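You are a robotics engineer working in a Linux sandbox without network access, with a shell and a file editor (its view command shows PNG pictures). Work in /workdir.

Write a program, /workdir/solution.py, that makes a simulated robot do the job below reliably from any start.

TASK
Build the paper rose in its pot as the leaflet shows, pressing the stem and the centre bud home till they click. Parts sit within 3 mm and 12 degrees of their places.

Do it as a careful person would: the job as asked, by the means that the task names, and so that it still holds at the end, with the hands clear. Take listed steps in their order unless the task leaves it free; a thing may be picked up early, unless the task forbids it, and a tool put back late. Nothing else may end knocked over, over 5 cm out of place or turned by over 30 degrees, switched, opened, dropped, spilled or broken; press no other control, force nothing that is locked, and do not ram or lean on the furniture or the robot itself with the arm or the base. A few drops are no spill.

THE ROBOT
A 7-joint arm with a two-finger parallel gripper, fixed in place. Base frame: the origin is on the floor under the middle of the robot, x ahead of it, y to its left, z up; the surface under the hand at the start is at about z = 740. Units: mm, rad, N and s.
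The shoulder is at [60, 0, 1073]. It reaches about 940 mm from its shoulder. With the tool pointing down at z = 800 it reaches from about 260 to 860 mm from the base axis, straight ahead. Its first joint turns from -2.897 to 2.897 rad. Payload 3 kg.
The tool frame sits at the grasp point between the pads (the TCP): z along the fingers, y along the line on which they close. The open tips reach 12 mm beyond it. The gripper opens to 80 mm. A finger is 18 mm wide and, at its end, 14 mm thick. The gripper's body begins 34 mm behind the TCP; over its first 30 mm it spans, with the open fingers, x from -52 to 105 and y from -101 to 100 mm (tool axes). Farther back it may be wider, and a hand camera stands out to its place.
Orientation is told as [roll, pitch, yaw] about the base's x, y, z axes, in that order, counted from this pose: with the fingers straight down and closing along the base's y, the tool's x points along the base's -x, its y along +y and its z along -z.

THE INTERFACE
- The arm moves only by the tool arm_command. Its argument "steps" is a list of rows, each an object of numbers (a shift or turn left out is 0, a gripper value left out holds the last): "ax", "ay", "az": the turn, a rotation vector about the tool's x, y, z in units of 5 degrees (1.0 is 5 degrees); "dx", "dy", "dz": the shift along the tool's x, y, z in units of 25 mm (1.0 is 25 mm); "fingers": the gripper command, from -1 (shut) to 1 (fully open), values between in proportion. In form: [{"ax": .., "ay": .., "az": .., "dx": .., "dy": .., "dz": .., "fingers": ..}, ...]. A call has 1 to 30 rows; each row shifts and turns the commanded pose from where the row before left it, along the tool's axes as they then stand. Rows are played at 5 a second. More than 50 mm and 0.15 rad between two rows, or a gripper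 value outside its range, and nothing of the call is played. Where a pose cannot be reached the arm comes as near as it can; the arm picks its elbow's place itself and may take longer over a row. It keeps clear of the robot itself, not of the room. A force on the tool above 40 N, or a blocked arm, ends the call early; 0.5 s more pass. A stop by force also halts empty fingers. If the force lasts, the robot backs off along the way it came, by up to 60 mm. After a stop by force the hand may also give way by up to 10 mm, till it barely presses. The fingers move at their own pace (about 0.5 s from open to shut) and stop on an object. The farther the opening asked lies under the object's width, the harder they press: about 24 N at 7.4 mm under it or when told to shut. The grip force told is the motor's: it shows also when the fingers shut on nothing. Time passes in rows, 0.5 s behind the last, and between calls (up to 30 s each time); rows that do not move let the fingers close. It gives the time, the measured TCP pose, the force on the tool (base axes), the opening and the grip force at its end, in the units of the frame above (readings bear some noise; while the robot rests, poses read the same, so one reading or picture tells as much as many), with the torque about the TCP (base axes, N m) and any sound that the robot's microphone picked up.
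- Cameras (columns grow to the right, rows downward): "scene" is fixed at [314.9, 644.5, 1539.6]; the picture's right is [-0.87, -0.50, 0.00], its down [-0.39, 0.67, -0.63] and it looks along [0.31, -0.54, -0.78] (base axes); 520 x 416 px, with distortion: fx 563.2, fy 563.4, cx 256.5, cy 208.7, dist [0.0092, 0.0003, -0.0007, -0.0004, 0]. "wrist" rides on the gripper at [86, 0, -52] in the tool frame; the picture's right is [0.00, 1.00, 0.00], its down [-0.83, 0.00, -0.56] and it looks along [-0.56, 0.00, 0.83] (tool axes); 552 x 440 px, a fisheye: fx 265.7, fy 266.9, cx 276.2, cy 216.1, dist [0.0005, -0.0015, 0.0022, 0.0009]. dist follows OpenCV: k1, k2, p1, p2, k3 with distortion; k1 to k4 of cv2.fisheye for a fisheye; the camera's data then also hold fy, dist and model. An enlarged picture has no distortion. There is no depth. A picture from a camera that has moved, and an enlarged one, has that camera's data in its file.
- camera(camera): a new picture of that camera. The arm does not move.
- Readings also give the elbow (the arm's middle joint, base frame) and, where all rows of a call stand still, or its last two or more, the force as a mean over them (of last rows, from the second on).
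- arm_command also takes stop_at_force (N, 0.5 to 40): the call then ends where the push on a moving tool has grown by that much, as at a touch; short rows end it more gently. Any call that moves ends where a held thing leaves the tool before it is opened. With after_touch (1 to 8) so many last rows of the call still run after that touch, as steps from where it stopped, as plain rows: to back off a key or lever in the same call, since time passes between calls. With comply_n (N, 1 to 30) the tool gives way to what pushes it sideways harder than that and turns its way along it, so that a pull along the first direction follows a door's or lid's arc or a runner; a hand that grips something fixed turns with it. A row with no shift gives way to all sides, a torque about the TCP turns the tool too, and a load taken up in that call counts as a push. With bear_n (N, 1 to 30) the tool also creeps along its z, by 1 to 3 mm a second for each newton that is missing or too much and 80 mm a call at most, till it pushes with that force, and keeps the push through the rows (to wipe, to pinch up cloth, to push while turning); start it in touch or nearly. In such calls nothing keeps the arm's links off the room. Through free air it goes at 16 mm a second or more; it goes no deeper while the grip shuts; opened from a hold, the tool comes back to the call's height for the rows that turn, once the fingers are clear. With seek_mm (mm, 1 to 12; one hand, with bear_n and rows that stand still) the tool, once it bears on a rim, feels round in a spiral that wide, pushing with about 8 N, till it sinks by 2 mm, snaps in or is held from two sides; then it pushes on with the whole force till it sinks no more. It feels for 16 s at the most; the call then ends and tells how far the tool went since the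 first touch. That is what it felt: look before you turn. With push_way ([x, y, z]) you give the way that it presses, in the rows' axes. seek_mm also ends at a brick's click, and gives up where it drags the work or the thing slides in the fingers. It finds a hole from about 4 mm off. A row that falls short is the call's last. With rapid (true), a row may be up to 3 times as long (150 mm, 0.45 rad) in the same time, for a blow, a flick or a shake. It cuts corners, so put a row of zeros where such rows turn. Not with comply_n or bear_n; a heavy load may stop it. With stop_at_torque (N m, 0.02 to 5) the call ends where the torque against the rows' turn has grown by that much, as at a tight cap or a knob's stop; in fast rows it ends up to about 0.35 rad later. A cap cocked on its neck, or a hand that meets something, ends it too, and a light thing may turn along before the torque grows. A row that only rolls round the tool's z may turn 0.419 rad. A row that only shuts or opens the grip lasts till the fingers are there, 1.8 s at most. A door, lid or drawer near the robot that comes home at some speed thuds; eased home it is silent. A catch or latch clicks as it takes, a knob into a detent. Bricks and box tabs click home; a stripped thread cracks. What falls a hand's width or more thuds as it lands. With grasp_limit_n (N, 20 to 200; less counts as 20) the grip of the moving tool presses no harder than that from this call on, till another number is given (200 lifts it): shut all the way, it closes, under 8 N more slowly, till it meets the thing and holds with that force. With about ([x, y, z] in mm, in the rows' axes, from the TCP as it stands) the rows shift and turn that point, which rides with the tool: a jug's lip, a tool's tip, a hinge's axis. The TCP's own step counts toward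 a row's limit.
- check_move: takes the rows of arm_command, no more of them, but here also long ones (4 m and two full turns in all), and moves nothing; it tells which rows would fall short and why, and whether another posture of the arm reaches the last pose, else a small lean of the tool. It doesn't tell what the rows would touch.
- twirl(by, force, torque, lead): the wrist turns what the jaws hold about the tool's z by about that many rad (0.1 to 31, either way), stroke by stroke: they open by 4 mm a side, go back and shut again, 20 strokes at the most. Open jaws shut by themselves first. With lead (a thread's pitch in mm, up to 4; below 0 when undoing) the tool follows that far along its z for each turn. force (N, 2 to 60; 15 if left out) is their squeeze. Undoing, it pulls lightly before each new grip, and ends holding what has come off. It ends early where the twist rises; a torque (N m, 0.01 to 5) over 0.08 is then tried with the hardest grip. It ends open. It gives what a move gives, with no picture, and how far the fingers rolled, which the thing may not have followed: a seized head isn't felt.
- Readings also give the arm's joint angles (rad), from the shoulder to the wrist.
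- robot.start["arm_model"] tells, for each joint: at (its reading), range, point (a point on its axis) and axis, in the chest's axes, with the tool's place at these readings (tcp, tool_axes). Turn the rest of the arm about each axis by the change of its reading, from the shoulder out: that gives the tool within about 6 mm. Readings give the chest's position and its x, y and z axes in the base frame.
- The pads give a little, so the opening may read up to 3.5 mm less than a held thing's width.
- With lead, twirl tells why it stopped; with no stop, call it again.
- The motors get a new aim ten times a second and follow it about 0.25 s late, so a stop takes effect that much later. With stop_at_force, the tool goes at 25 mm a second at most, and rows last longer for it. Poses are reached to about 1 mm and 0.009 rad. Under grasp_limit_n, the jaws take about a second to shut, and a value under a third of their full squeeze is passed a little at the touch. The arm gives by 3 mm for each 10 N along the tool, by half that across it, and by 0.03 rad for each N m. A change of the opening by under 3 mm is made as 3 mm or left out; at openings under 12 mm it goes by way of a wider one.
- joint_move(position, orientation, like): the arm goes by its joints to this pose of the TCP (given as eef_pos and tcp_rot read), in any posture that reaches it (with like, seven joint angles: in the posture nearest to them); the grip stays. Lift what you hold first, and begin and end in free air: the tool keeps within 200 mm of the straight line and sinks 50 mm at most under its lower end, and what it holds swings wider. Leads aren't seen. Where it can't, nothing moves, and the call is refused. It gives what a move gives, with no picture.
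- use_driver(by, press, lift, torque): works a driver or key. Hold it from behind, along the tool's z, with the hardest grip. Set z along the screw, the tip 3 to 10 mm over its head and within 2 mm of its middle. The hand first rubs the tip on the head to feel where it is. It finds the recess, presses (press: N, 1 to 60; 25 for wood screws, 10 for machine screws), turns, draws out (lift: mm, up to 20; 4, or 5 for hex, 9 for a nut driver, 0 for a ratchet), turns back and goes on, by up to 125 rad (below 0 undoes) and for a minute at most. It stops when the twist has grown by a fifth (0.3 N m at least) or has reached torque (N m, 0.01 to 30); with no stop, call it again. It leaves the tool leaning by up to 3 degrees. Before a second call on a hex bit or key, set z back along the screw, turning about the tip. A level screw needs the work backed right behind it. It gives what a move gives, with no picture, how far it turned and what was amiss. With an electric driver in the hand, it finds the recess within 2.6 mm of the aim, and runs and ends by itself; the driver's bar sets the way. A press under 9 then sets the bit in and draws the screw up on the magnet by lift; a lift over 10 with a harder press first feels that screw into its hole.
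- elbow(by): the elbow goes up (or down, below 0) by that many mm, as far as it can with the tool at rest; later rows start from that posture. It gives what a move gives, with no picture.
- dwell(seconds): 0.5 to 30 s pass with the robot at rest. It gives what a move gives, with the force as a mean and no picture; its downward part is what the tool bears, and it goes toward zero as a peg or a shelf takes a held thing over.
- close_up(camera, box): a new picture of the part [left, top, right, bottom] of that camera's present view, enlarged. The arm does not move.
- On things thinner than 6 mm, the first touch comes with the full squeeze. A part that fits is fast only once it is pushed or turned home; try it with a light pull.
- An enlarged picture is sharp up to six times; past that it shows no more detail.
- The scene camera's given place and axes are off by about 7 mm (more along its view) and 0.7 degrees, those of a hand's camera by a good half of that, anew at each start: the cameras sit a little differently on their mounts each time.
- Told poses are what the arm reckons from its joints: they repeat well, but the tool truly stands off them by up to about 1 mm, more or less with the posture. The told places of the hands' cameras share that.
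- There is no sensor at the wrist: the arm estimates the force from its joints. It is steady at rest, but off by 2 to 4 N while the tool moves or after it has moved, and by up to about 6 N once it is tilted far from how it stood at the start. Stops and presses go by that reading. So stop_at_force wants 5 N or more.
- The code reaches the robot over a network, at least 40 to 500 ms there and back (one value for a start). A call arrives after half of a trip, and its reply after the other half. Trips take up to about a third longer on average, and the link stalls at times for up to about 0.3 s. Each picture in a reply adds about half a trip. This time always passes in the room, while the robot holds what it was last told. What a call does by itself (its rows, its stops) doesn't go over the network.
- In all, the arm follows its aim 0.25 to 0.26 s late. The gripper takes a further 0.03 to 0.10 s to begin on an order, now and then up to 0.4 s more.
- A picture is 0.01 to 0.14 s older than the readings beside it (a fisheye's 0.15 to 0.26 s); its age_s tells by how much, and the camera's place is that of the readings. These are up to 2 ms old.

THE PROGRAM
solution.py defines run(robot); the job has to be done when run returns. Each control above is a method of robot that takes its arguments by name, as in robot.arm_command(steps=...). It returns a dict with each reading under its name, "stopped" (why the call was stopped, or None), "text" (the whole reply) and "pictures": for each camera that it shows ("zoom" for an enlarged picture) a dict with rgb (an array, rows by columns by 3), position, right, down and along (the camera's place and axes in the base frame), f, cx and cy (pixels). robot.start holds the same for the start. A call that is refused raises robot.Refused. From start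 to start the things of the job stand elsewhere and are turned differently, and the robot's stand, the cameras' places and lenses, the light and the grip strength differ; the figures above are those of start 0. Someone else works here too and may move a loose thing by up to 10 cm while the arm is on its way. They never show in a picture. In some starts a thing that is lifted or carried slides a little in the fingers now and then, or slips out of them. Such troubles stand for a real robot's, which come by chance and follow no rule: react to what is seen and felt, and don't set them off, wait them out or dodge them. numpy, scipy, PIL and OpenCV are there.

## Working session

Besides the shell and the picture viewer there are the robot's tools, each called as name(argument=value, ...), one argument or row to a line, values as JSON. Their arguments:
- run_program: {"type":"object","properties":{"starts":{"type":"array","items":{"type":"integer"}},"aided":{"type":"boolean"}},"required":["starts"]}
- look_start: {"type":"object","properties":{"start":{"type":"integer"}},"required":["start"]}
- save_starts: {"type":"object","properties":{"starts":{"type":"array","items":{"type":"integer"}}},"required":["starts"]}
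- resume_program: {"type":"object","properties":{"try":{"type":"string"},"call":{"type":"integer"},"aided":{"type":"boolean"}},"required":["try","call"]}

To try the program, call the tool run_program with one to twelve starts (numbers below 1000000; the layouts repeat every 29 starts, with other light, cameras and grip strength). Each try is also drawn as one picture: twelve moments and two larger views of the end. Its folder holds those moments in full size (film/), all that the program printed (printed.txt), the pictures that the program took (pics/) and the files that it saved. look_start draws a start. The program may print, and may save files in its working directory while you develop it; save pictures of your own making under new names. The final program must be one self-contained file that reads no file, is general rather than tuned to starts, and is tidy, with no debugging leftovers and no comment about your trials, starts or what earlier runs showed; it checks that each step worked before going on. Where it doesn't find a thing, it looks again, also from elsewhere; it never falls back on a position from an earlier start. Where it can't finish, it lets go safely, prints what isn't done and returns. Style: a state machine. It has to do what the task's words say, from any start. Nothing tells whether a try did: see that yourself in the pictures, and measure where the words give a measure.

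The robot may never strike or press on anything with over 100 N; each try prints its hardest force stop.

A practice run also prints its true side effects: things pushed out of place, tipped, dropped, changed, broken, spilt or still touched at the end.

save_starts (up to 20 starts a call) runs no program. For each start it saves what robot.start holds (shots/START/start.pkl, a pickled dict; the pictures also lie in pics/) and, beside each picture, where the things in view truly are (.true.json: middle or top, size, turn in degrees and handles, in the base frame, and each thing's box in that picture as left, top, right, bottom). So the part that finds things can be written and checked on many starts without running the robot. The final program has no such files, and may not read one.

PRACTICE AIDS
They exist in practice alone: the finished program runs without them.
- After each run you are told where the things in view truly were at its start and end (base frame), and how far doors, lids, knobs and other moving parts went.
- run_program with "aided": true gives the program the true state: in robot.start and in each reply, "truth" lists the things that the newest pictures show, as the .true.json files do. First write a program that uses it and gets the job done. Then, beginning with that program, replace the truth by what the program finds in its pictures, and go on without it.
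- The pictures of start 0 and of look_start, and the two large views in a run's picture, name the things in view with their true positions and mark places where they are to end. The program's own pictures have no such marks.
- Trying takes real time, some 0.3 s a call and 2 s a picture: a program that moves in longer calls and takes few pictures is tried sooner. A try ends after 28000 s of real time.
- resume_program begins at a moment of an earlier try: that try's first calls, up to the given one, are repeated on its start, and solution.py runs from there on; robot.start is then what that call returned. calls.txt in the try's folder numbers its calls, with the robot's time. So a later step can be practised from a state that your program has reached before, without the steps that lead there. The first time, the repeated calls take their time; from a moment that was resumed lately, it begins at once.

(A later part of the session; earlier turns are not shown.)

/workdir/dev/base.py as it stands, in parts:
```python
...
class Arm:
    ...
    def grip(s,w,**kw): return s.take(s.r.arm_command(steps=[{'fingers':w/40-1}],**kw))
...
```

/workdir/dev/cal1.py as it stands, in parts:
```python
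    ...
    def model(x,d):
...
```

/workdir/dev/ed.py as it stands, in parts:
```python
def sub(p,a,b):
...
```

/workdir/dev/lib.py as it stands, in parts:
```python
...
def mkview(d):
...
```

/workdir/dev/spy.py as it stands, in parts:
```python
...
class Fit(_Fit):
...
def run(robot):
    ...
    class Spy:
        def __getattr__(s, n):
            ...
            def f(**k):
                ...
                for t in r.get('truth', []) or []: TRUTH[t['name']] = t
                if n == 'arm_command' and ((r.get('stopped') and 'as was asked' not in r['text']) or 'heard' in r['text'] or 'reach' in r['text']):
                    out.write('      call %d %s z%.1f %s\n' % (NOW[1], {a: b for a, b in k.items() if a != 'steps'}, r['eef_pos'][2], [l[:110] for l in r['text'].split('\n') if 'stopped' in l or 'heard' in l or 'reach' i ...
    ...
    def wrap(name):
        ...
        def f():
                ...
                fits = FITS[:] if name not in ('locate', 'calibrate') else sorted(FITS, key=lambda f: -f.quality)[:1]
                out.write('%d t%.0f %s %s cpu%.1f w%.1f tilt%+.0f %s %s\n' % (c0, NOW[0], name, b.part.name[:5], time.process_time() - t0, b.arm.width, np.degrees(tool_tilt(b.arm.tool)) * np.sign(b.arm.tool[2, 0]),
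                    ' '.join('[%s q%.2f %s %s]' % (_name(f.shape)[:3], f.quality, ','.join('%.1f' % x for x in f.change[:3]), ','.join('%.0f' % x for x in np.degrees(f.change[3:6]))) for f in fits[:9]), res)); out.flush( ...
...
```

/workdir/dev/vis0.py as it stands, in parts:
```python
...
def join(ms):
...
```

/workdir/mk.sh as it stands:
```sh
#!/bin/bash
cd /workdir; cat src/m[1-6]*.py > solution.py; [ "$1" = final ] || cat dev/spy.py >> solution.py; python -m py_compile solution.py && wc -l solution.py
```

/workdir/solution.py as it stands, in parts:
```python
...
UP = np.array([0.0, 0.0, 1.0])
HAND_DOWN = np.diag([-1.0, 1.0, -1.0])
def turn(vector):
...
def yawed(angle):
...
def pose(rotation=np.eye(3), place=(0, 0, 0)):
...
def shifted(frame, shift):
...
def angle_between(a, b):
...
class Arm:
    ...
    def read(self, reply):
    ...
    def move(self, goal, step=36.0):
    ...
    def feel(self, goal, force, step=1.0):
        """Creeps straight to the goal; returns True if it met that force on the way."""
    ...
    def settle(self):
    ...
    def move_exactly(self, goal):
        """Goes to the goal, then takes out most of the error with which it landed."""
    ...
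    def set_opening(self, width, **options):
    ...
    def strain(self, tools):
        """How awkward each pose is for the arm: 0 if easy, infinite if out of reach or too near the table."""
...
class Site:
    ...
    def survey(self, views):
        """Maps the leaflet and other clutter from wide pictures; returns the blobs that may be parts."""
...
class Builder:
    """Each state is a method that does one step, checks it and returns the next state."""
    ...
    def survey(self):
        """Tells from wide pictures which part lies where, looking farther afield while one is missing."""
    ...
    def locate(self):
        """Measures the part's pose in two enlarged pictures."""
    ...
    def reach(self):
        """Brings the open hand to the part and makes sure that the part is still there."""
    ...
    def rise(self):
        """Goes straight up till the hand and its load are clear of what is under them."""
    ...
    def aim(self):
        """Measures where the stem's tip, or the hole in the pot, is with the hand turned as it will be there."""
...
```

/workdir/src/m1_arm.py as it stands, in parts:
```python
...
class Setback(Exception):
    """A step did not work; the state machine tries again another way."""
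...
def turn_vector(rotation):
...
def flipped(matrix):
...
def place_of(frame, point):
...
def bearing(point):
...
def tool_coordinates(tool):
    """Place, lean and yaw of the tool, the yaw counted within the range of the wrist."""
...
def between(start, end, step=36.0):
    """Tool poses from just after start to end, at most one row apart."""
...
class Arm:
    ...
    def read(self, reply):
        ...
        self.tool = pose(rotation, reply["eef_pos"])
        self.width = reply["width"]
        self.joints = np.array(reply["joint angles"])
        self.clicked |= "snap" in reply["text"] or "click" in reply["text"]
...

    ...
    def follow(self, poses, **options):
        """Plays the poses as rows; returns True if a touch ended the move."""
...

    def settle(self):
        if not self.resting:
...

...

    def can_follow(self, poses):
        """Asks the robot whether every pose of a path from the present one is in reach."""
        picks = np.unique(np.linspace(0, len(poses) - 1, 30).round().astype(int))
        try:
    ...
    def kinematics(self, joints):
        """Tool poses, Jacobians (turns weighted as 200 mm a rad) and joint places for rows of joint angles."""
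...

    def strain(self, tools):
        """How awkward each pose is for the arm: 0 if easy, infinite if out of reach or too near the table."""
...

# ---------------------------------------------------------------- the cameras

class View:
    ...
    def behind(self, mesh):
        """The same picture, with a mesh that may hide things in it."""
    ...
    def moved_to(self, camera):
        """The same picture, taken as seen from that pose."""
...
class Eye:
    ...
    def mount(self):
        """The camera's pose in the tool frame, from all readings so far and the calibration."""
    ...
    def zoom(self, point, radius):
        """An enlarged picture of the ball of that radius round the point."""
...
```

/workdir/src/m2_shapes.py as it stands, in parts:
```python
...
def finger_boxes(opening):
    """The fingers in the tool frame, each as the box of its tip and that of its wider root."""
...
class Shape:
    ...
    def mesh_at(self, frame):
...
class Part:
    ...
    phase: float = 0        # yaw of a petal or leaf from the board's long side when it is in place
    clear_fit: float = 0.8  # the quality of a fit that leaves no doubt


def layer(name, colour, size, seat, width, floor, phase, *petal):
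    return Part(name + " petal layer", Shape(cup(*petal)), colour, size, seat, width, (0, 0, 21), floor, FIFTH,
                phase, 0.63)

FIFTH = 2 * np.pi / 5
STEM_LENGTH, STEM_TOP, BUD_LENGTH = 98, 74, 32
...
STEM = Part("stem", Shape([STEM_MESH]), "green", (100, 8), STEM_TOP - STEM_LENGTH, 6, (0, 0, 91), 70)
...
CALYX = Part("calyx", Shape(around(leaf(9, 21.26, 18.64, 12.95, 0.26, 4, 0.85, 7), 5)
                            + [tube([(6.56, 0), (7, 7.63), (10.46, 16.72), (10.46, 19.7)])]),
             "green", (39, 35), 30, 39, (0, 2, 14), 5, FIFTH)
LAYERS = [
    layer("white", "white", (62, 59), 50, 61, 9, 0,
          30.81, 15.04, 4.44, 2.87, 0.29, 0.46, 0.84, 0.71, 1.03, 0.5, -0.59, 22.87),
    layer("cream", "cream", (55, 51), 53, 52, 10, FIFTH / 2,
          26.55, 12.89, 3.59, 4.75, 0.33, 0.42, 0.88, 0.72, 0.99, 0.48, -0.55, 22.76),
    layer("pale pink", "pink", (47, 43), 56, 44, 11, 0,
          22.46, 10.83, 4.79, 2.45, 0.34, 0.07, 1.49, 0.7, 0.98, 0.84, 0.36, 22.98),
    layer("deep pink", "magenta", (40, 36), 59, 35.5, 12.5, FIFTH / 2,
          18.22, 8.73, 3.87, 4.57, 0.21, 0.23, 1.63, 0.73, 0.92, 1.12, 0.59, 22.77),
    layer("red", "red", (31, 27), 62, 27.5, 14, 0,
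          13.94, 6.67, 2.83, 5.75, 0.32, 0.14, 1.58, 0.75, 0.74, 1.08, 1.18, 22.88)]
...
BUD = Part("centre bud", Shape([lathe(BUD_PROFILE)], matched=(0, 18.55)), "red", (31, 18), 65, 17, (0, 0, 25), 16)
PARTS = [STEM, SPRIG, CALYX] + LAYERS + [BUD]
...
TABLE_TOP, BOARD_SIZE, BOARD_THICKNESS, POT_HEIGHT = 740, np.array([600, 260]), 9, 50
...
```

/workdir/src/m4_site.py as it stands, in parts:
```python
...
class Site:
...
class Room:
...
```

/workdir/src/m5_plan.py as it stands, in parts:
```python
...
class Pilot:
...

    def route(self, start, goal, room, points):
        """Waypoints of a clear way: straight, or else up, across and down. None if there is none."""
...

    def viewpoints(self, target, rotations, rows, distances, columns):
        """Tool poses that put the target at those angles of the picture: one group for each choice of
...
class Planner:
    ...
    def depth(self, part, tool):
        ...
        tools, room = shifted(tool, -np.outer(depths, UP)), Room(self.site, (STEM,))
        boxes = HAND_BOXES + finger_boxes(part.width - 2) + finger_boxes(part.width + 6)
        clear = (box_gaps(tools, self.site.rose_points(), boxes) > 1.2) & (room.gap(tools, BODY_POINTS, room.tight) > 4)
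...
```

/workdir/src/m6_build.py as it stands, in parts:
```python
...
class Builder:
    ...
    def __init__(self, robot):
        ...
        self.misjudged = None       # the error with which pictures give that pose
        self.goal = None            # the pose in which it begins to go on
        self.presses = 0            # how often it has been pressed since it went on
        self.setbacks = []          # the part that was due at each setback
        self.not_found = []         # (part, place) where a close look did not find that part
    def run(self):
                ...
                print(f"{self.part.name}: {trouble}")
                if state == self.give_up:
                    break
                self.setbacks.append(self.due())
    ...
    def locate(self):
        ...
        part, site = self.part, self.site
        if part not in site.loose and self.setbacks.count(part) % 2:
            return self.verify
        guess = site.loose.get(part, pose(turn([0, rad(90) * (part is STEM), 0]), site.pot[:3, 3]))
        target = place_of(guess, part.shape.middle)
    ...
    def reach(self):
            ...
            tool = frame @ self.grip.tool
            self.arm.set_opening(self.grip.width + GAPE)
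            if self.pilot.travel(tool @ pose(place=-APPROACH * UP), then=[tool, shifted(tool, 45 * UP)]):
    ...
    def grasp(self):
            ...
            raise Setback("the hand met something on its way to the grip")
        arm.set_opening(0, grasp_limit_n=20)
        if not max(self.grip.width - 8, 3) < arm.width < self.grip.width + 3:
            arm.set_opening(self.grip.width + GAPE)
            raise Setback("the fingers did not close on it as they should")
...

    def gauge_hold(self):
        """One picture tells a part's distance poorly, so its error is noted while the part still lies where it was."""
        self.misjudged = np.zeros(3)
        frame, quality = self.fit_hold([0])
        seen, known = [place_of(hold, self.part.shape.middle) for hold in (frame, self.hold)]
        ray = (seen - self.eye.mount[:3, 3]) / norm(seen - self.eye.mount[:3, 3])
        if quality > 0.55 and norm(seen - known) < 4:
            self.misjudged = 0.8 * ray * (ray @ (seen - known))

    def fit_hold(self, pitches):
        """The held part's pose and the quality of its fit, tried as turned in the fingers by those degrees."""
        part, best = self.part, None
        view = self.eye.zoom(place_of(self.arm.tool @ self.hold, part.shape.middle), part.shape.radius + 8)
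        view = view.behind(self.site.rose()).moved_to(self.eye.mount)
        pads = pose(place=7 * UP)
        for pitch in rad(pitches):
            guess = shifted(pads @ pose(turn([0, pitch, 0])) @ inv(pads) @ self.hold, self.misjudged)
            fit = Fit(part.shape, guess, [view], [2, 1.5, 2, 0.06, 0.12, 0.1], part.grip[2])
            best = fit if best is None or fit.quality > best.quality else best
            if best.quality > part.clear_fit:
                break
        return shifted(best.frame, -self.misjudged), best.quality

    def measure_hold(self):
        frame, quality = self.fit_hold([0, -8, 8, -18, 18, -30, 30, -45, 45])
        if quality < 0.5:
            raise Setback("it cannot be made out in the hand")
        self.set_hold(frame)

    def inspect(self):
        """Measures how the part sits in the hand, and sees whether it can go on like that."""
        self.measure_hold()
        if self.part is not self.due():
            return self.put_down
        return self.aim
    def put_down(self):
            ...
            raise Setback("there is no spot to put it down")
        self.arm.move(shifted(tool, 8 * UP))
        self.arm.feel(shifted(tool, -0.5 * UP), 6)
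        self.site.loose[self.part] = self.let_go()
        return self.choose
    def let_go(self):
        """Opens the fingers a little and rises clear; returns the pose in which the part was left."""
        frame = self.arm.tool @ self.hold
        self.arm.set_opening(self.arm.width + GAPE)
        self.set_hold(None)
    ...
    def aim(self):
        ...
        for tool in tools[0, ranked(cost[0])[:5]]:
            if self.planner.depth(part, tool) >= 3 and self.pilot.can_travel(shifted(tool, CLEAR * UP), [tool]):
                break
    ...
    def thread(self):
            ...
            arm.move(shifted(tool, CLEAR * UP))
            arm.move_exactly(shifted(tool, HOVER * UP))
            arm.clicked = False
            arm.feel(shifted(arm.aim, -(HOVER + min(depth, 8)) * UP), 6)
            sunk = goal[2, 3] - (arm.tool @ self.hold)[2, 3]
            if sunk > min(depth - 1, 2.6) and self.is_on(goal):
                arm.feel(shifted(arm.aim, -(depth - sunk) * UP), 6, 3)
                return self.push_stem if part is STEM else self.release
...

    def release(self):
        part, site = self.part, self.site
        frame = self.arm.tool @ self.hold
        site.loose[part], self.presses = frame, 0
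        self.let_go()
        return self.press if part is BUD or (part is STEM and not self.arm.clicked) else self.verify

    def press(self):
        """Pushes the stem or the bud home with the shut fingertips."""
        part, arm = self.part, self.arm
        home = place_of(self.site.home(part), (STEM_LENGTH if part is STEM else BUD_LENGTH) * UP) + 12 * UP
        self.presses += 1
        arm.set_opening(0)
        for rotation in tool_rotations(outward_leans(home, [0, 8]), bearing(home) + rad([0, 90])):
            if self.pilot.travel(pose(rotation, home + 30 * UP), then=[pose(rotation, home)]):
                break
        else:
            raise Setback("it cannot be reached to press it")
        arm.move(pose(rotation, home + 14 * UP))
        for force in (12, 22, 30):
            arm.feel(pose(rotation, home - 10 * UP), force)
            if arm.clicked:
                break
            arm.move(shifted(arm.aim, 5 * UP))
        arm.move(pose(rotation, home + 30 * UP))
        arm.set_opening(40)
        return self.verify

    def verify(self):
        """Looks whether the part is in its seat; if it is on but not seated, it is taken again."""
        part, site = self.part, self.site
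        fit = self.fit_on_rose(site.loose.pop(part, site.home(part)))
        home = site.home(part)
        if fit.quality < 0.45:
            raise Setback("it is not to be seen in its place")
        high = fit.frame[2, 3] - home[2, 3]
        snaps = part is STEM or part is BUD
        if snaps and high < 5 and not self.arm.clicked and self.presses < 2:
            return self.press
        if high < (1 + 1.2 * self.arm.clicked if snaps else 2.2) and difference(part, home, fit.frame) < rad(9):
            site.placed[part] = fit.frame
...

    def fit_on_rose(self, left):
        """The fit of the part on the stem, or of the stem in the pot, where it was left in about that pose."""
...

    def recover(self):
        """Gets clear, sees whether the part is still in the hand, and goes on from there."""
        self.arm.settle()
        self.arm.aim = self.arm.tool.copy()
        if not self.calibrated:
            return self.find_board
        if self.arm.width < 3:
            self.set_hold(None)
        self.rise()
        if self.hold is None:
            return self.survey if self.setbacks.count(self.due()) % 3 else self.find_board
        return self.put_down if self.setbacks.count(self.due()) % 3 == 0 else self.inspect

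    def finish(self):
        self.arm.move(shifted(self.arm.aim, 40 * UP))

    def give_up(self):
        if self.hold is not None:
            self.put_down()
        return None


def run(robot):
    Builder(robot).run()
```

View /tmp/m.png

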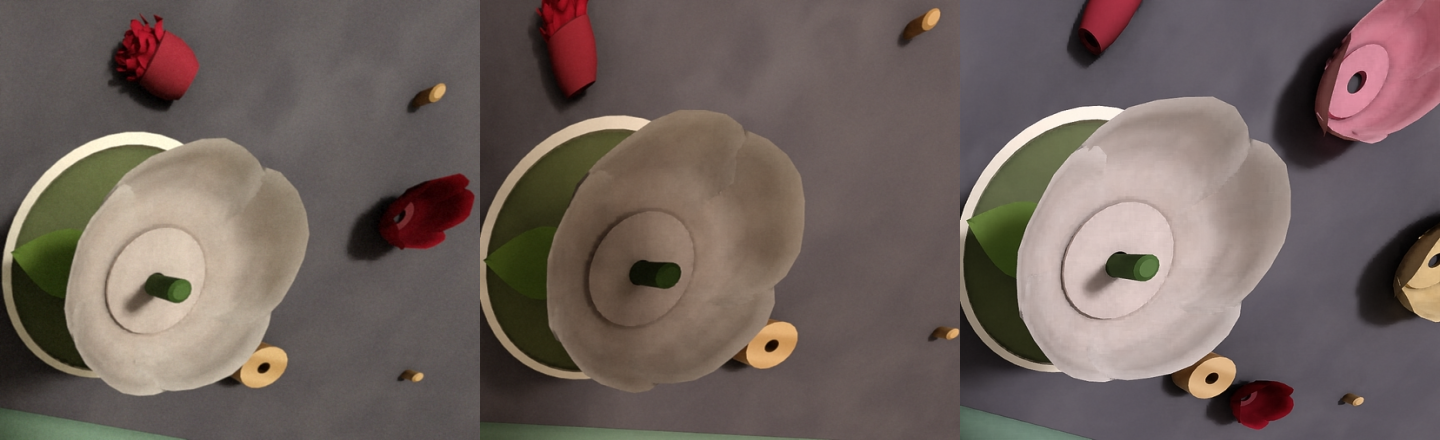

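```bash
cd /workdir && cat src/m[1-6]*.py > solution.py && cat >> solution.py <<'E'

def run(robot):
    np.set_printoptions(suppress=True, linewidth=200, precision=2)
    b = Builder(robot); arm = b.arm
    def jm(tool):
        arm.strain(tool[None]); like = arm.dbg[1][0]; t0 = robot.dwell(seconds=0.5)['t']; q0 = arm.joints
        rot = Rotation.from_matrix(tool[:3, :3] @ HAND_DOWN).as_euler('xyz')
        try: r = arm.read(robot.joint_move(position=tool[:3, 3].tolist(), orientation=rot.tolist(), like=like.tolist()))
        except robot.Refused as e: print('refused', e); return
        arm.aim = tool.copy()
        print('dt%.1f' % (r['t'] - t0), 'dq%.2f' % abs(like - q0).max(), 'off', arm.joints - like, 'err', (arm.tool - tool)[:3, 3], '%.2f' % np.degrees(angle_between(arm.tool, tool)), r['stopped'], [l for l in r['text'].split('\n') if ': ' not in l[:16]][:2])
        arm.move(shifted(tool, -30 * UP)); arm.settle(); print('   after', (arm.tool - arm.aim)[:3, 3], '%.2f' % np.degrees(angle_between(arm.tool, arm.aim)))
    def T(tilt, way, yaw, p): return pose(turn(rad(tilt) * yawed(rad(way)) @ [0, -1, 0]) @ yawed(rad(yaw)) @ HAND_DOWN, p)
    jm(T(0, 0, 90, [550, 0, 1050])); jm(T(36, -60, 0, [450, 200, 1000])); jm(T(74, 45, 45, [600, 80, 1050])); jm(T(74, -35, -35, [600, 80, 1050])); jm(T(0, 0, 0, [500, 80, 1050]))
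    s = b.find_board
    for k in range(3): s = s()
    for part in (LAYERS[0], LAYERS[4], CALYX):
        b.part = part; b.bud_seen = True; b.due = lambda: part
        b.locate(); b.reach()
        tool = pose(arm.aim[:3, :3], (b.site.loose[part] @ b.grip.tool)[:3, 3])
        arm.move_exactly(tool @ pose(place=-22 * UP)); arm.feel(arm.aim @ pose(place=22 * UP), 8, 3); o = []
        for d in (0, 1, 2, 2.5, 3, 3.5):
            arm.set_opening(part.width - d, grasp_limit_n=20); r = robot.dwell(seconds=0.5)
            o.append('%.1f>%.1f/%.1fN' % (part.width - d, r['width'], r['grip_force'])); arm.set_opening(part.width + 8)
        print(part.name, *o); b.rise()
E
sed -i 's/"green", (39, 35), 30, 39, (0, 2, 14), 5, FIFTH)/"green", (39, 35), 30, 41, (6.2, 0, 13), 2, FIFTH)/; s/turns = np.arange(5) \* FIFTH - np.pi \/ 2 .*/turns = np.arange(5) * FIFTH        # by the tips of two sepals/' solution.py src/m2_shapes.py src/m5_plan.py
```

```text
(no output)
```

run_program(
  starts=[7],
  aided=true,
)

```text
start 7: the program crashed; ended at 200 s after 155 calls; force stops 0; side effects: none; picture: runs/026_start7/film.png
truly, at the start (base frame, mm): leaf sprig middle [766.0, 333.0, 764.0], turned -60.0 degrees; green calyx middle [591.0, 124.0, 759.0], turned -22.0 degrees; white petal layer middle [711.0, -130.0, 760.0], turned -168.0 degrees; cream petal layer middle [575.0, 246.0, 760.0], turned 144.0 degrees; pale pink petal layer middle [558.0, -142.0, 760.0], turned 114.0 degrees; deep pink petal layer middle [663.0, -43.0, 760.0], turned 67.0 degrees; red petal layer middle [545.0, -204.0, 760.0], turned 146.0 degrees; rose stem middle [737.0, 145.0, 798.0], turned -90.0 degrees; centre bud middle [629.0, 26.0, 757.0], turned 28.0 degrees
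truly, at the end (base frame, mm): leaf sprig middle [766.0, 333.0, 764.0], turned -60.0 degrees; green calyx middle [568.0, 50.0, 759.0], turned -16.0 degrees; white petal layer middle [710.0, -130.0, 760.0], turned -169.0 degrees; cream petal layer middle [575.0, 246.0, 760.0], turned 144.0 degrees; pale pink petal layer middle [558.0, -142.0, 760.0], turned 114.0 degrees; deep pink petal layer middle [663.0, -43.0, 760.0], turned 67.0 degrees; red petal layer middle [544.0, -204.0, 760.0], turned 147.0 degrees; rose stem middle [737.0, 145.0, 798.0], turned -90.0 degrees; centre bud middle [630.0, 24.0, 757.0], turned -57.0 degrees; rose project board middle [667.0, 40.0, 754.0], turned -90.0 degrees; plaster-filled flower pot middle [707.0, 40.0, 774.0], turned -90.0 degrees; rose leaflet middle [944.0, 42.0, 873.0], turned -88.0 degrees
dt2.4 dq1.08 off [ 0.02 -0.   -0.02  0.   -0.    0.    0.  ] err [ 0.  -0.2 -0.2] 0.13 None []
   after [ 0.  -0.3  0.3] 0.16
dt4.5 dq2.69 off [-0.05 -0.    0.05  0.    0.01 -0.   -0.01] err [-0.2  0.1  0.1] 0.26 None []
   after [ 0.1 -0.1 -0.2] 0.26
dt5.8 dq3.60 off [ 0.04  0.   -0.04  0.    0.   -0.   -0.  ] err [ 0.3 -0.3 -0.6] 0.17 None []
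   after [0.2 0.  0.2] 0.12
dt6.5 dq4.49 off [-1.65 -1.13  1.52  0.14  1.52 -1.05 -0.38] err [0.  0.2 0.1] 0.15 None []
   after [-0.2 -0.2  0.1] 0.12
dt3.4 dq1.56 off [-0.01  0.    0.01  0.    0.    0.   -0.  ] err [-0.2  0.3 -0.3] 0.16 None []
   after [0.1 0.1 0.4] 0.11
white petal layer 61.0>60.0/0.0N 60.0>60.0/0.1N 59.0>59.2/0.1N 58.5>58.2/0.2N 58.0>58.2/0.0N 57.5>58.0/2.0N
red petal layer 27.5>26.8/0.1N 26.5>26.4/0.0N 25.5>26.0/0.0N 25.0>24.2/29.9N 24.5>25.2/3.9N 24.0>25.2/6.7N
Traceback (most recent call last):
  File "solution.py", line 1786, in run
    b.locate(); b.reach()
                ~~~~~~~^^
  File "solution.py", line 1521, in reach
    raise Setback("it has moved")
<run_path>.Setback: it has moved
```

```bash
cd /workdir && cat src/m[1-6]*.py > solution.py && cat >> solution.py <<'E'

def run(robot):
    b = Builder(robot); arm = b.arm
    s = b.find_board
    for k in range(3): s = s()
    for part, ws in ((LAYERS[0], (57.5, 57, 56.5, 56, 55.5, 55, 54.5, 54, 53, 52, 50, 0)), (LAYERS[4], (25, 24.5, 24, 23.5, 23, 22.5, 22, 21, 20, 0)), (CALYX, (39.5, 39, 38.5, 38, 37.5, 37, 36.5, 36, 35, 34, 0))):
        b.part = part; b.bud_seen = True; b.due = lambda: part
        for k in range(3):
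            try: b.locate(); b.reach(); break
            except Setback: b.rise(); b.survey(); b.part = part
        tool = pose(arm.aim[:3, :3], (b.site.loose[part] @ b.grip.tool)[:3, 3])
        arm.move_exactly(tool @ pose(place=-22 * UP)); arm.feel(arm.aim @ pose(place=22 * UP), 8, 3); o = []
        for w in ws:
            r0 = robot.arm_command(steps=[{'fingers': w / 40 - 1}], grasp_limit_n=20); r = robot.dwell(seconds=2); r2 = robot.arm_command(steps=[{'dz': -0.01}, {'dz': 0.01}] * 5)
            o.append('%.1f>' % w + ','.join('%.1f/%.0f' % (x['width'], x['grip_force']) for x in (r0, r, r2))); arm.set_opening(part.width + 8)
        print(part.name, *o); b.rise()
E
```

```text
(no output)
```

run_program(
  starts=[7,0],
  aided=true,
)

```text
start 7: the program ran to its end; ended at 378 s after 243 calls; force stops 0; side effects: pr snow broken; picture: runs/027_start7/film.png
truly, at the start (base frame, mm): leaf sprig middle [766.0, 333.0, 764.0], turned -60.0 degrees; green calyx middle [591.0, 124.0, 759.0], turned -22.0 degrees; white petal layer middle [711.0, -130.0, 760.0], turned -168.0 degrees; cream petal layer middle [575.0, 246.0, 760.0], turned 144.0 degrees; pale pink petal layer middle [558.0, -142.0, 760.0], turned 114.0 degrees; deep pink petal layer middle [663.0, -43.0, 760.0], turned 67.0 degrees; red petal layer middle [545.0, -204.0, 760.0], turned 146.0 degrees; rose stem middle [737.0, 145.0, 798.0], turned -90.0 degrees; centre bud middle [629.0, 26.0, 757.0], turned 28.0 degrees
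truly, at the end (base frame, mm): leaf sprig middle [766.0, 333.0, 764.0], turned -60.0 degrees; green calyx middle [592.0, 126.0, 759.0], turned -23.0 degrees; white petal layer middle [710.0, -128.0, 760.0], turned -171.0 degrees; cream petal layer middle [575.0, 246.0, 760.0], turned 144.0 degrees; pale pink petal layer middle [558.0, -142.0, 760.0], turned 114.0 degrees; deep pink petal layer middle [663.0, -43.0, 760.0], turned 67.0 degrees; red petal layer middle [544.0, -203.0, 760.0], turned 148.0 degrees; rose stem middle [737.0, 145.0, 798.0], turned -90.0 degrees; centre bud middle [630.0, 24.0, 757.0], turned -57.0 degrees; rose project board middle [667.0, 40.0, 754.0], turned -90.0 degrees; plaster-filled flower pot middle [707.0, 40.0, 774.0], turned -90.0 degrees; rose leaflet middle [944.0, 42.0, 873.0], turned -88.0 degrees
white petal layer 57.5>57.6/2,57.6/2,57.6/2 57.0>57.6/2,57.6/2,57.6/3 56.5>57.0/12,56.4/0,56.4/0 56.0>57.6/0,57.6/0,57.6/0 55.5>57.6/0,55.2/2,55.2/2 55.0>57.2/0,55.0/3,55.0/3 54.5>57.0/0,54.8/3,54.8/3 54.0>54.8/8,54.2/0,54.2/0 53.0>53.0/1,53.0/1,53.0/1 52.0>49.2/22,52.0/0,52.0/0 50.0>50.2/8,47.6/24,47.6/24 0.0>48.0/18,48.0/18,48.0/19
red petal layer 25.0>25.2/2,25.2/2,25.2/3 24.5>25.2/3,25.2/3,25.2/3 24.0>24.8/13,25.2/4,25.2/4 23.5>25.0/7,25.0/6,25.0/6 23.0>24.8/9,24.8/9,24.8/9 22.5>24.6/14,24.6/14,24.6/14 22.0>24.6/15,24.6/14,24.6/14 21.0>24.4/18,24.4/17,24.4/18 20.0>24.4/18,24.4/17,24.4/18 0.0>24.4/17,24.4/17,24.4/17
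calyx 39.5>40.2/2,40.2/2,40.2/2 39.0>37.2/26,37.2/27,37.2/26 38.5>39.2/3,39.2/2,39.2/3 38.0>36.8/28,36.8/28,36.8/28 37.5>37.8/13,36.4/28,36.4/28 37.0>37.6/12,36.2/29,36.2/29 36.5>37.4/7,37.4/8,37.4/7 36.0>37.4/7,37.4/7,37.4/7 35.0>37.0/12,37.0/11,37.0/12 34.0>36.8/13,36.8/13,36.8/14 0.0>36.4/19,36.4/19,36.4/19

start 0: the program ran to its end; ended at 364 s after 242 calls; force stops 0; side effects: none; picture: runs/027_start0/film.png
truly, at the start (base frame, mm): leaf sprig middle [686.0, 428.0, 764.0], turned -109.0 degrees; green calyx middle [460.0, 68.0, 750.0], turned -34.0 degrees; white petal layer middle [622.0, -5.0, 760.0], turned 178.0 degrees; cream petal layer middle [605.0, 373.0, 760.0], turned 100.0 degrees; pale pink petal layer middle [564.0, 282.0, 760.0], turned -62.0 degrees; deep pink petal layer middle [597.0, -76.0, 760.0], turned -47.0 degrees; red petal layer middle [693.0, 333.0, 760.0], turned 164.0 degrees; rose stem middle [687.0, 295.0, 798.0], turned -90.0 degrees; centre bud middle [569.0, 177.0, 757.0], turned -18.0 degrees; plaster-filled flower pot middle [657.0, 190.0, 774.0], turned -90.0 degrees; rose project board middle [617.0, 190.0, 754.0], turned -90.0 degrees
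truly, at the end (base frame, mm): leaf sprig middle [686.0, 428.0, 764.0], turned -109.0 degrees; green calyx middle [460.0, 68.0, 750.0], turned -34.0 degrees; white petal layer middle [623.0, -4.0, 760.0], turned -178.0 degrees; cream petal layer middle [605.0, 373.0, 760.0], turned 100.0 degrees; pale pink petal layer middle [564.0, 282.0, 760.0], turned -62.0 degrees; deep pink petal layer middle [597.0, -76.0, 760.0], turned -47.0 degrees; red petal layer middle [693.0, 333.0, 760.0], turned 167.0 degrees; rose stem middle [687.0, 295.0, 798.0], turned -90.0 degrees; centre bud middle [570.0, 179.0, 757.0], turned 67.0 degrees; rose project board middle [617.0, 190.0, 754.0], turned -90.0 degrees; plaster-filled flower pot middle [657.0, 190.0, 774.0], turned -90.0 degrees; rose leaflet middle [876.0, 156.0, 873.0], turned -90.0 degrees
white petal layer 57.5>58.0/2,58.0/2,58.0/2 57.0>58.0/2,58.0/2,58.0/2 56.5>57.7/3,57.7/3,57.7/3 56.0>57.5/4,57.5/4,57.5/4 55.5>57.5/5,57.5/4,57.5/5 55.0>57.2/7,56.9/7,56.9/6 54.5>56.9/7,56.9/7,56.9/7 54.0>56.7/9,56.7/9,56.4/9 53.0>56.4/11,56.4/11,56.4/11 52.0>56.2/13,56.2/12,56.2/12 50.0>55.6/18,55.6/18,55.6/18 0.0>55.6/18,55.6/18,55.6/18
red petal layer 25.0>25.7/3,25.7/3,25.7/2 24.5>25.7/2,25.7/2,25.7/3 24.0>25.5/4,25.5/4,25.5/5 23.5>25.5/4,25.5/4,25.5/4 23.0>25.2/6,25.2/6,25.2/7 22.5>25.2/7,25.2/7,25.2/8 22.0>25.0/10,25.0/9,25.0/9 21.0>24.7/12,24.7/12,24.7/12 20.0>24.7/14,24.7/14,24.7/14 0.0>24.4/19,24.4/18,24.4/18
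calyx 39.5>39.5/23,38.0/20,38.0/20 39.0>39.5/3,39.5/2,39.5/2 38.5>39.5/4,39.5/5,39.5/4 38.0>39.3/5,39.3/5,39.3/5 37.5>39.5/4,39.5/3,39.5/4 37.0>39.0/6,39.0/7,39.0/6 36.5>39.0/6,39.0/7,39.0/7 36.0>38.7/10,38.7/9,38.7/9 35.0>38.5/11,38.5/12,38.5/12 34.0>38.5/14,38.5/14,38.5/14 0.0>38.2/19,38.2/18,38.2/18
```

```bash
cd /workdir/dev && cat ed.py && cat > /tmp/e.py <<'E'
import sys; sys.path.insert(0,'/workdir/dev')
from ed import sub
# ---- arm
sub('m1', '''        self.width = reply["width"]
''', '''        self.width, self.squeeze = reply["width"], reply["grip_force"]
''')
sub('m1', '''    def settle(self):''', '''    def swing(self, goal, posture):
        """Goes to the goal by the joints, in stages short enough to be direct, and arrives in that posture."""
        stages = np.linspace(self.joints, posture, int(abs(posture - self.joints).max() / 1.3) + 2)[1:]
        for tool, joints in zip(np.r_[self.kinematics(stages)[0][:-1], goal[None]], stages):
            angles = Rotation.from_matrix(tool[:3, :3] @ HAND_DOWN).as_euler("xyz")
            reply = self.read(self.robot.joint_move(position=tool[:3, 3].tolist(), orientation=angles.tolist(),
                                                    like=joints.tolist()))
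            self.aim = tool.copy()
            if reply["stopped"]:
                raise Setback(f"a move ended early: {reply['stopped']}")

    def settle(self):''')
s=open('/workdir/src/m1_arm.py').read()
a=s.index('    def strain(self, tools):'); b=s.index('# ---------------------------------------------------------------- the cameras')
s=s[:a]+'''    def postures(self, tools, like=None):
        """Joint angles for each pose, with the elbow up or else near those given, and how awkward they are:
        0 if easy, infinite if the pose is out of reach or the forearm too near the table."""
        low, high = self.model["range"].T + [[0.1], [-0.1]]
        low[3] = 0.68
        joints = np.tile([0, 0.3, 0, 1.6, 0, 0.5, 0] if like is None else like, (len(tools), 1))
        if like is None:
            joints[:, 0] = bearing(tools[:, :3, 3])
            joints[:, 6] = np.clip(joints[:, 0] - tool_coordinates(tools)[:, 6], low[6], high[6])
        ease = np.array([1, 1, 0.05, 1, 1, 1, 1])
        for _ in range(24):
            tool, jacobian, points = self.kinematics(joints)
            twist = turn_vector(tools[:, :3, :3] @ flipped(tool[:, :3, :3]))
            error = np.c_[tools[:, :3, 3] - tool[:, :3, 3], 200 * twist]
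            free = flipped(jacobian * ease)
            step = (free @ np.linalg.solve(jacobian @ free + 60 * np.eye(6), error[..., None]))[..., 0]
            step /= np.maximum(1, abs(step).max(1, keepdims=True) / 0.35)
            joints = np.clip(joints + step, low, high)
        room = np.minimum(joints - low, high - joints).min(1)
        forearm = points[:, 3:6, 2].min(1) - TABLE_TOP
        cost = 30 * np.maximum(0, 0.3 - room) + 15 * abs(joints[:, 2]) + 0.3 * np.maximum(0, 150 - forearm)
        return joints, np.where((norm(error, axis=1) < 1.5) & (forearm > 115), cost, np.inf)

    def strain(self, tools):
        return self.postures(tools)[1] if len(tools) else np.zeros(0)


'''+s[b:]
open('/workdir/src/m1_arm.py','w').write(s)

# ---- pilot
s=open('/workdir/src/m5_plan.py').read()
a=s.index('    def route(self, start, goal'); b=s.index('    def viewpoints(')
s=s[:a]+'''    def route(self, goal, room):
        """A clear way to the goal, or None: the waypoints up, the posture to swing to, and the waypoints down
        from there. A short way runs straight, with no swing."""
        arm, points = self.arm, self.points()
        level, ends = self.site.board[2, 3], np.stack([arm.aim, goal])
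        least = min(room.gap(ends, points, room.tight).min(), 3) - 1
        (posture,), (strain,) = arm.postures(goal[None])
        if np.isinf(strain):
            return None
        if abs(posture - arm.joints).max() < 0.7 and room.gap(between(*ends, 10), points, room.wide).min() > 10:
            return [], None, [goal]
        top = ends[:, 2, 3].max()
        for height, inward in ((top, 0), (top + 35, 0), (level + 190, 0), (level + 240, 0), (level + 240, 80),
                               (level + 330, 140)):
            over = shifted(ends, np.outer(np.maximum(height - ends[:, 2, 3], 0), UP))
            near = shifted(over, -inward * yawed(bearing(over[:, :3, 3]))[..., 0])
            legs = [np.r_[between(a, b, 10), between(b, c, 10)] for a, b, c in zip(ends, over, near)]
            if room.gap(np.concatenate(legs), points, room.tight).min() < least:
                continue
            (first, _), (last, strain) = arm.postures(near[:1], arm.joints), arm.postures(legs[1][::-3], posture)
            across = arm.kinematics(np.linspace(first[0], last[0], 60))[0]
            if (np.isfinite(np.r_[strain, arm.strain(legs[0][::-3])]).all()
                    and room.gap(across, points, room.wide).min() > 15):
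                return [over[0], near[0]], last[0], [near[1], over[1], goal]
        return None

    def path(self, waypoints):
        """The rows' poses through the waypoints, with a pause at each corner."""
        legs = [np.r_[between(a, b, 30 if len(self.load) else 42), b[None]]
                for a, b in zip([self.arm.aim] + waypoints, waypoints) if not np.allclose(a, b, atol=1e-3)]
        return np.concatenate(legs + [np.zeros((0, 4, 4))])

    def travel(self, goal, then=(), room=None):
        """Goes to the goal if it, and the poses that are to follow, can be reached; tells whether it did."""
        way = self.route(goal, room or Room(self.site))
        if way is None:
            return False
        up, posture, down = way
        if up:
            self.arm.follow(self.path(up))
            try:
                self.arm.swing(down[0], posture)
            except self.arm.robot.Refused:
                return False
        if not self.arm.can_follow(self.path(down + list(then))):
            return False
        self.arm.follow(self.path(down))
        return True

'''+s[b:]
open('/workdir/src/m5_plan.py','w').write(s)
sub('m1','''        picks = np.unique(np.linspace(0, len(poses) - 1, 30)''','''        if not len(poses):
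            return True
        picks = np.unique(np.linspace(0, len(poses) - 1, 30)''')
sub('m5','''finger_boxes(part.width - 2) + finger_boxes(part.width + 6)''','''finger_boxes(part.width - 3) + finger_boxes(part.width + GAPE)''')

# ---- parts
sub('m2','''    clear_fit: float = 0.8  # the quality of a fit that leaves no doubt
''','''    pinch: float = 0        # the opening asked of the jaws; over 0 where a full squeeze would dent or twist it
    clear_fit: float = 0.8  # the quality of a fit that leaves no doubt
''')
sub('m2','''def layer(name, colour, size, seat, width, floor, phase, *petal):''','''def layer(name, colour, size, seat, width, floor, phase, pinch, *petal):''')
sub('m2','''                phase, 0.63)''','''                phase, pinch, 0.63)''')
sub('m2','''(6.2, 0, 13), 2, FIFTH)''','''(6.2, 0, 13), 2, FIFTH, pinch=34)''')
for a,b in (('61, 9, 0,','53.6'),('52, 10, FIFTH / 2,','45.6'),('44, 11, 0,','37.6'),('35.5, 12.5, FIFTH / 2,','29.5'),('27.5, 14, 0,','21')): sub('m2',a,a+' '+b+',')
E
python /tmp/e.py; cat > /tmp/a.py <<'E'
import sys; sys.path.insert(0,'/workdir/dev')
from lib import *
# false qualities: the next layer fitted to views in which it is not there yet
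from multiprocessing import Pool
def job(d):
    L=pickle.load(open(d,'rb')); o=[]
    for k,p in enumerate(PARTS[1:7],1):
        e=[e for e in L if e['state']=='verify' and e['part']==p.name and e['fits']]
        if not e or p.name not in e[0]['site']['placed']: continue
        e=e[0]; n=PARTS[k+1]; site=Site(e['site']['board']); site.placed={q:e['site']['placed'][q.name] for q in PARTS[:k+1]}
        vs=[mkview(v).behind(p.shape.mesh_at(site.placed[p])) for v in e['fits'][0]['views']]; home=site.home(n)
        o.append(max(Fit(n.shape,pose(home[:3,:3]@yawed(rad(t)),home[:3,3]+h*UP),vs,[1,1,3,.06,.06,.15],0,3).quality for h in (0,4,9) for t in range(0,72,18)))
    return np.round(o,2)
with Pool(2) as P:
    for r in P.map(job,sorted(glob.glob('/workdir/runs/022_start[0234]/log.pkl'))+glob.glob('/workdir/runs/025_start1[01]/log.pkl')): print(r)
E
OMP_NUM_THREADS=1 OPENBLAS_NUM_THREADS=1 python /tmp/a.py; grep -h -B1 "press centr" ../runs/02[235]*/trace.txt | grep -c snap;  grep -h "press centr" ../runs/02[235]*/trace.txt | wc -l; grep -h -B1 "press centr" ../runs/02[235]*/trace.txt | grep -o "{.*" | cut -c1-60 | sort | uniq -c
```

```text
def sub(p,a,b):
    p='/workdir/src/'+p; s=open(p).read(); assert s.count(a)==1,(p,a,s.count(a)); open(p,'w').write(s.replace(a,b))
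[0.2  0.3  0.24 0.34 0.4  0.39]
[0.25 0.35 0.26 0.4  0.38 0.48]
[0.22 0.25 0.24 0.3  0.37 0.41]
[0.23 0.28 0.24 0.33 0.36 0.4 ]
[0.26 0.25 0.28 0.34 0.38 0.45]
[0.22 0.25 0.24 0.33 0.34 0.42]
16
16
      1 {'stop_at_force': 12} z907.3 ['heard: snap', 'stopped in row
      2 {'stop_at_force': 12} z907.8 ['heard: snap', 'stopped in row
      2 {'stop_at_force': 12} z907.9 ['heard: snap', 'stopped in row
      3 {'stop_at_force': 12} z908.0 ['heard: snap', 'stopped in row
      3 {'stop_at_force': 12} z908.1 ['heard: snap', 'stopped in row
      2 {'stop_at_force': 12} z908.2 ['heard: snap', 'stopped in row
      1 {'stop_at_force': 12} z908.3 ['heard: snap', 'stopped in row
      1 {'stop_at_force': 12} z908.4 ['heard: snap', 'stopped in row
      1 {'stop_at_force': 12} z908.7 ['heard: snap', 'stopped in rowTraceback (most recent call last):
  File "/tmp/e.py", line 4, in <module>
    sub('m1', '''        self.width = reply["width"]
    ~~~^^^^^^^^^^^^^^^^^^^^^^^^^^^^^^^^^^^^^^^^^^^^^
    ''', '''        self.width, self.squeeze = reply["width"], reply["grip_force"]
    ^^^^^^^^^^^^^^^^^^^^^^^^^^^^^^^^^^^^^^^^^^^^^^^^^^^^^^^^^^^^^^^^^^^^^^^^^^^^^^
    ''')
    ^^^^
  File "/workdir/dev/ed.py", line 2, in sub
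    p='/workdir/src/'+p; s=open(p).read(); assert s.count(a)==1,(p,a,s.count(a)); open(p,'w').write(s.replace(a,b))
                           ~~~~^^^
FileNotFoundError: [Errno 2] No such file or directory: '/workdir/src/m1'
```

```bash
cd /workdir/dev && cat > ed.py <<'E'
import glob
def sub(p,a,b):
    p=glob.glob('/workdir/src/'+p+'*')[0]; s=open(p).read(); assert s.count(a)==1,(p,a,s.count(a)); open(p,'w').write(s.replace(a,b))
def swap(p,start,end,new):
    p=glob.glob('/workdir/src/'+p+'*')[0]; s=open(p).read(); assert s.count(start)==1,(p,start,s.count(start)); a=s.index(start); b=s.index(end,a+1); open(p,'w').write(s[:a]+new+s[b:])
E
python /tmp/e.py && cat > /tmp/e2.py <<'E'
import sys; sys.path.insert(0,'/workdir/dev')
from ed import *
sub('m6','''        if part not in site.loose and self.setbacks.count(part) % 2:
            return self.verify
''','''        missed = part not in site.loose or any(other is part for other, _ in self.not_found)
        if missed and part in self.released and self.setbacks.count(part) % 2:
            return self.verify
''')
sub('m6','''        self.setbacks = []  ''','''        self.released = set()       # the parts that have been let go over their places
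        self.setbacks = []  ''')
sub('m6','''        arm.set_opening(0, grasp_limit_n=20)
        if not max(self.grip.width - 8, 3) < arm.width < self.grip.width + 3:
''','''        arm.set_opening(part.pinch, grasp_limit_n=20)
        arm.settle()
        if not (arm.is_holding() and self.grip.width - 8 < arm.width < self.grip.width + 3):
''')
sub('m1','''    def can_follow(self, poses):''','''    def is_holding(self):
        return self.width > 3 and self.squeeze > 2.5

    def can_follow(self, poses):''')
swap('m6','    def gauge_hold(self):','    def inspect(self):','''    def gauge_hold(self):
        """One picture tells a part's distance poorly, so its error is noted while the part still lies where it was."""
        self.misjudged = np.zeros(3)
        frame, quality = self.fit_hold()
        self.good_fit = np.clip(quality - 0.07, self.part.clear_fit, 0.85)
        seen, known = [place_of(hold, self.part.shape.middle) for hold in (frame, self.hold)]
        ray = (seen - self.eye.mount[:3, 3]) / norm(seen - self.eye.mount[:3, 3])
        if quality > 0.55 and norm(seen - known) < 4:
            self.misjudged = 0.8 * ray * (ray @ (seen - known))

    def fit_hold(self, *changes):
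        """The held part's pose and the quality of its fit. Unless the fit is good at once, the part is also tried
        as changed in the hand: slid down (mm), pitched between the pads and turned on its axis (degrees)."""
        part, pads, best = self.part, pose(place=7 * UP), None
        view = self.eye.zoom(place_of(self.arm.tool @ self.hold, part.shape.middle), part.shape.radius + 10)
        view = view.behind(self.site.rose()).moved_to(self.eye.mount)
        for slide, pitch, yaw in ((0, 0, 0),) + changes:
            guess = pads @ pose(turn([0, rad(pitch), 0])) @ inv(pads) @ self.hold @ pose(yawed(rad(yaw)))
            guess = shifted(guess, self.misjudged - slide * self.arm.tool[2, :3])
            fit = Fit(part.shape, guess, [view], [2, 1.5, 2, 0.06, 0.12, 0.1], part.grip[2])
            if best is None and fit.quality > self.good_fit and part is not STEM:
                return shifted(fit.frame, -self.misjudged), fit.quality
            best = fit if best is None or fit.quality > best.quality + 0.02 else best
        return shifted(best.frame, -self.misjudged), best.quality

    def measure_hold(self):
        slides = (0, 4, 8, 13) if self.part is STEM else (0, 6)
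        yaws = (0, -16, 16) if self.part.period else (0,)
        frame, quality = self.fit_hold(*product(slides, (0, -9, 9, -19, 19, -31, 31, -45, 45), yaws))
        if quality < 0.5:
            raise Setback("it cannot be made out in the hand")
        self.set_hold(frame)

''')
sub('m6','''        self.goal = None   ''','''        self.good_fit = 0.0         # the quality of fit that shows that it has not shifted
        self.goal = None   ''')
sub('m6','self.fit_hold([0])','self.fit_hold()')
sub('m6','''        self.arm.move(shifted(tool, 8 * UP))
        self.arm.feel(shifted(tool, -0.5 * UP), 6)
''','''        self.arm.feel(shifted(tool, -0.5 * UP), 6, 2)
''')
sub('m6','''        """Opens the fingers a little and rises clear; returns the pose in which the part was left."""''','''        """Opens the fingers and rises clear; returns the pose in which the part was left."""''')
sub('m6','self.arm.set_opening(self.arm.width + GAPE)','self.arm.set_opening(self.grip.width + GAPE)')
sub('m6','self.pilot.can_travel(shifted(tool, CLEAR * UP), [tool])','self.pilot.route(shifted(tool, CLEAR * UP), Room(site))')
sub('m6','''            arm.move_exactly(shifted(tool, HOVER * UP))
            arm.clicked = False
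            arm.feel(shifted(arm.aim, -(HOVER + min(depth, 8)) * UP), 6)
''','''            arm.clicked = False
            if not arm.feel(shifted(tool, (HOVER + 2) * UP), 8, 5):
                arm.move_exactly(shifted(tool, HOVER * UP))
                arm.feel(shifted(arm.aim, -(HOVER + min(depth, 8)) * UP), 6)
''')
swap('m6','    def release(self):','    def fit_on_rose(','''    def release(self):
        """Lets the part go. The calyx is pushed on to its seat first, so that its sepals cannot cling to a finger."""
        part, site, arm = self.part, self.site, self.arm
        high = (arm.tool @ self.hold)[2, 3] - site.home(part)[2, 3]
        if part is CALYX and high < 4:
            arm.feel(shifted(arm.aim, -(high + 4) * UP), 10)
        site.loose[part], self.presses = self.let_go(), 0
        self.released.add(part)
        return self.press if part is STEM and not arm.clicked else self.verify

    def press(self):
        """Pushes the stem or the bud home with the shut fingertips; the height at which they stop tells if it is."""
        part, site, arm = self.part, self.site, self.arm
        home = place_of(site.home(part), (STEM_LENGTH if part is STEM else BUD_LENGTH) * UP) + 12 * UP
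        site.loose[part] = shifted(site.home(part), 4 * UP)
        self.presses += 1
        arm.set_opening(0)
        for rotation in tool_rotations(outward_leans(home, [0, 8]), bearing(home) + rad([0, 90])):
            if self.pilot.travel(pose(rotation, home + 30 * UP), then=[pose(rotation, home)]):
                break
        else:
            raise Setback("it cannot be reached to press it")
        arm.move(pose(rotation, home + 16 * UP))
        for force in (12, 22, 30):
            arm.feel(pose(rotation, home - 8 * UP), force)
            high = arm.tool[2, 3] - home[2]
            arm.move(shifted(arm.aim, 5 * UP))
            if arm.clicked or high < -3:
                break
        arm.move(pose(rotation, home + 30 * UP))
        if part is STEM:
            return self.verify
        del site.loose[part]
        if not -3 < high < (2 if arm.clicked else 0.8):
            raise Setback("it is not home")
        site.placed[part] = site.home(part)
        return self.choose

    def verify(self):
        """Looks whether the part is in its seat; if it is on but not seated, it is taken again."""
        part, site = self.part, self.site
        if part is BUD:
            return self.press
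        fit = self.fit_on_rose(site.loose.pop(part, site.home(part)))
        home = site.home(part)
        if fit.quality < 0.45:
            raise Setback("it is not to be seen in its place")
        high = fit.frame[2, 3] - home[2, 3]
        if part is STEM and high < 5 and not self.arm.clicked and self.presses < 2:
            return self.press
        if high < (1 if part is STEM and not self.arm.clicked else 2.2) and difference(part, home, fit.frame) < rad(9):
            site.placed[part] = fit.frame
            return self.choose
        site.loose[part] = fit.frame
        return self.reach

''')
swap('m6','    def recover(self):','def run(robot):','''    def recover(self):
        """Gets clear, sees whether the part is still in the hand, and goes on from there."""
        self.arm.settle()
        self.arm.aim = self.arm.tool.copy()
        if not self.calibrated:
            return self.find_board
        if not self.arm.is_holding():
            self.set_hold(None)
        self.rise()
        if self.hold is None:
            return self.survey if self.setbacks.count(self.due()) % 3 else self.find_board
        return self.put_down if self.setbacks.count(self.due()) % 3 == 0 else self.inspect

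    def give_up(self):
        """Sets down what the hand holds: on a free spot, or failing that straight below."""
        self.recover()
        if self.hold is not None:
            try:
                self.put_down()
            except (Setback, self.robot.Refused):
                self.arm.feel(shifted(self.arm.aim, (TABLE_TOP - self.arm.aim[2, 3]) * UP), 6, 5)
                self.let_go()
        return self.finish

    def finish(self):
        """Leaves the open hand well clear of the rose."""
        self.arm.move(shifted(self.arm.aim, 50 * UP))
        self.arm.set_opening(80)


''')
sub('m6','''                if state == self.give_up:
''','''                if state in (self.give_up, self.finish):
''')
E
python /tmp/e2.py && cd .. && sed -i "s/if n == 'arm_command' and (/if n == 'joint_move' and max(abs(np.array(r['joint angles']) - k['like'])) > .25: out.write('      call %d swing off %s\\\\n' % (NOW[1], (np.array(r['joint angles']) - k['like']).round(1)))\n                &/; s/w%.1f tilt/w%.1f\/%.0f tilt/; s/b.arm.width, np.degrees/b.arm.width, b.arm.squeeze, np.degrees/" dev/spy.py && ./mk.sh
```

```text
1880 solution.py
```

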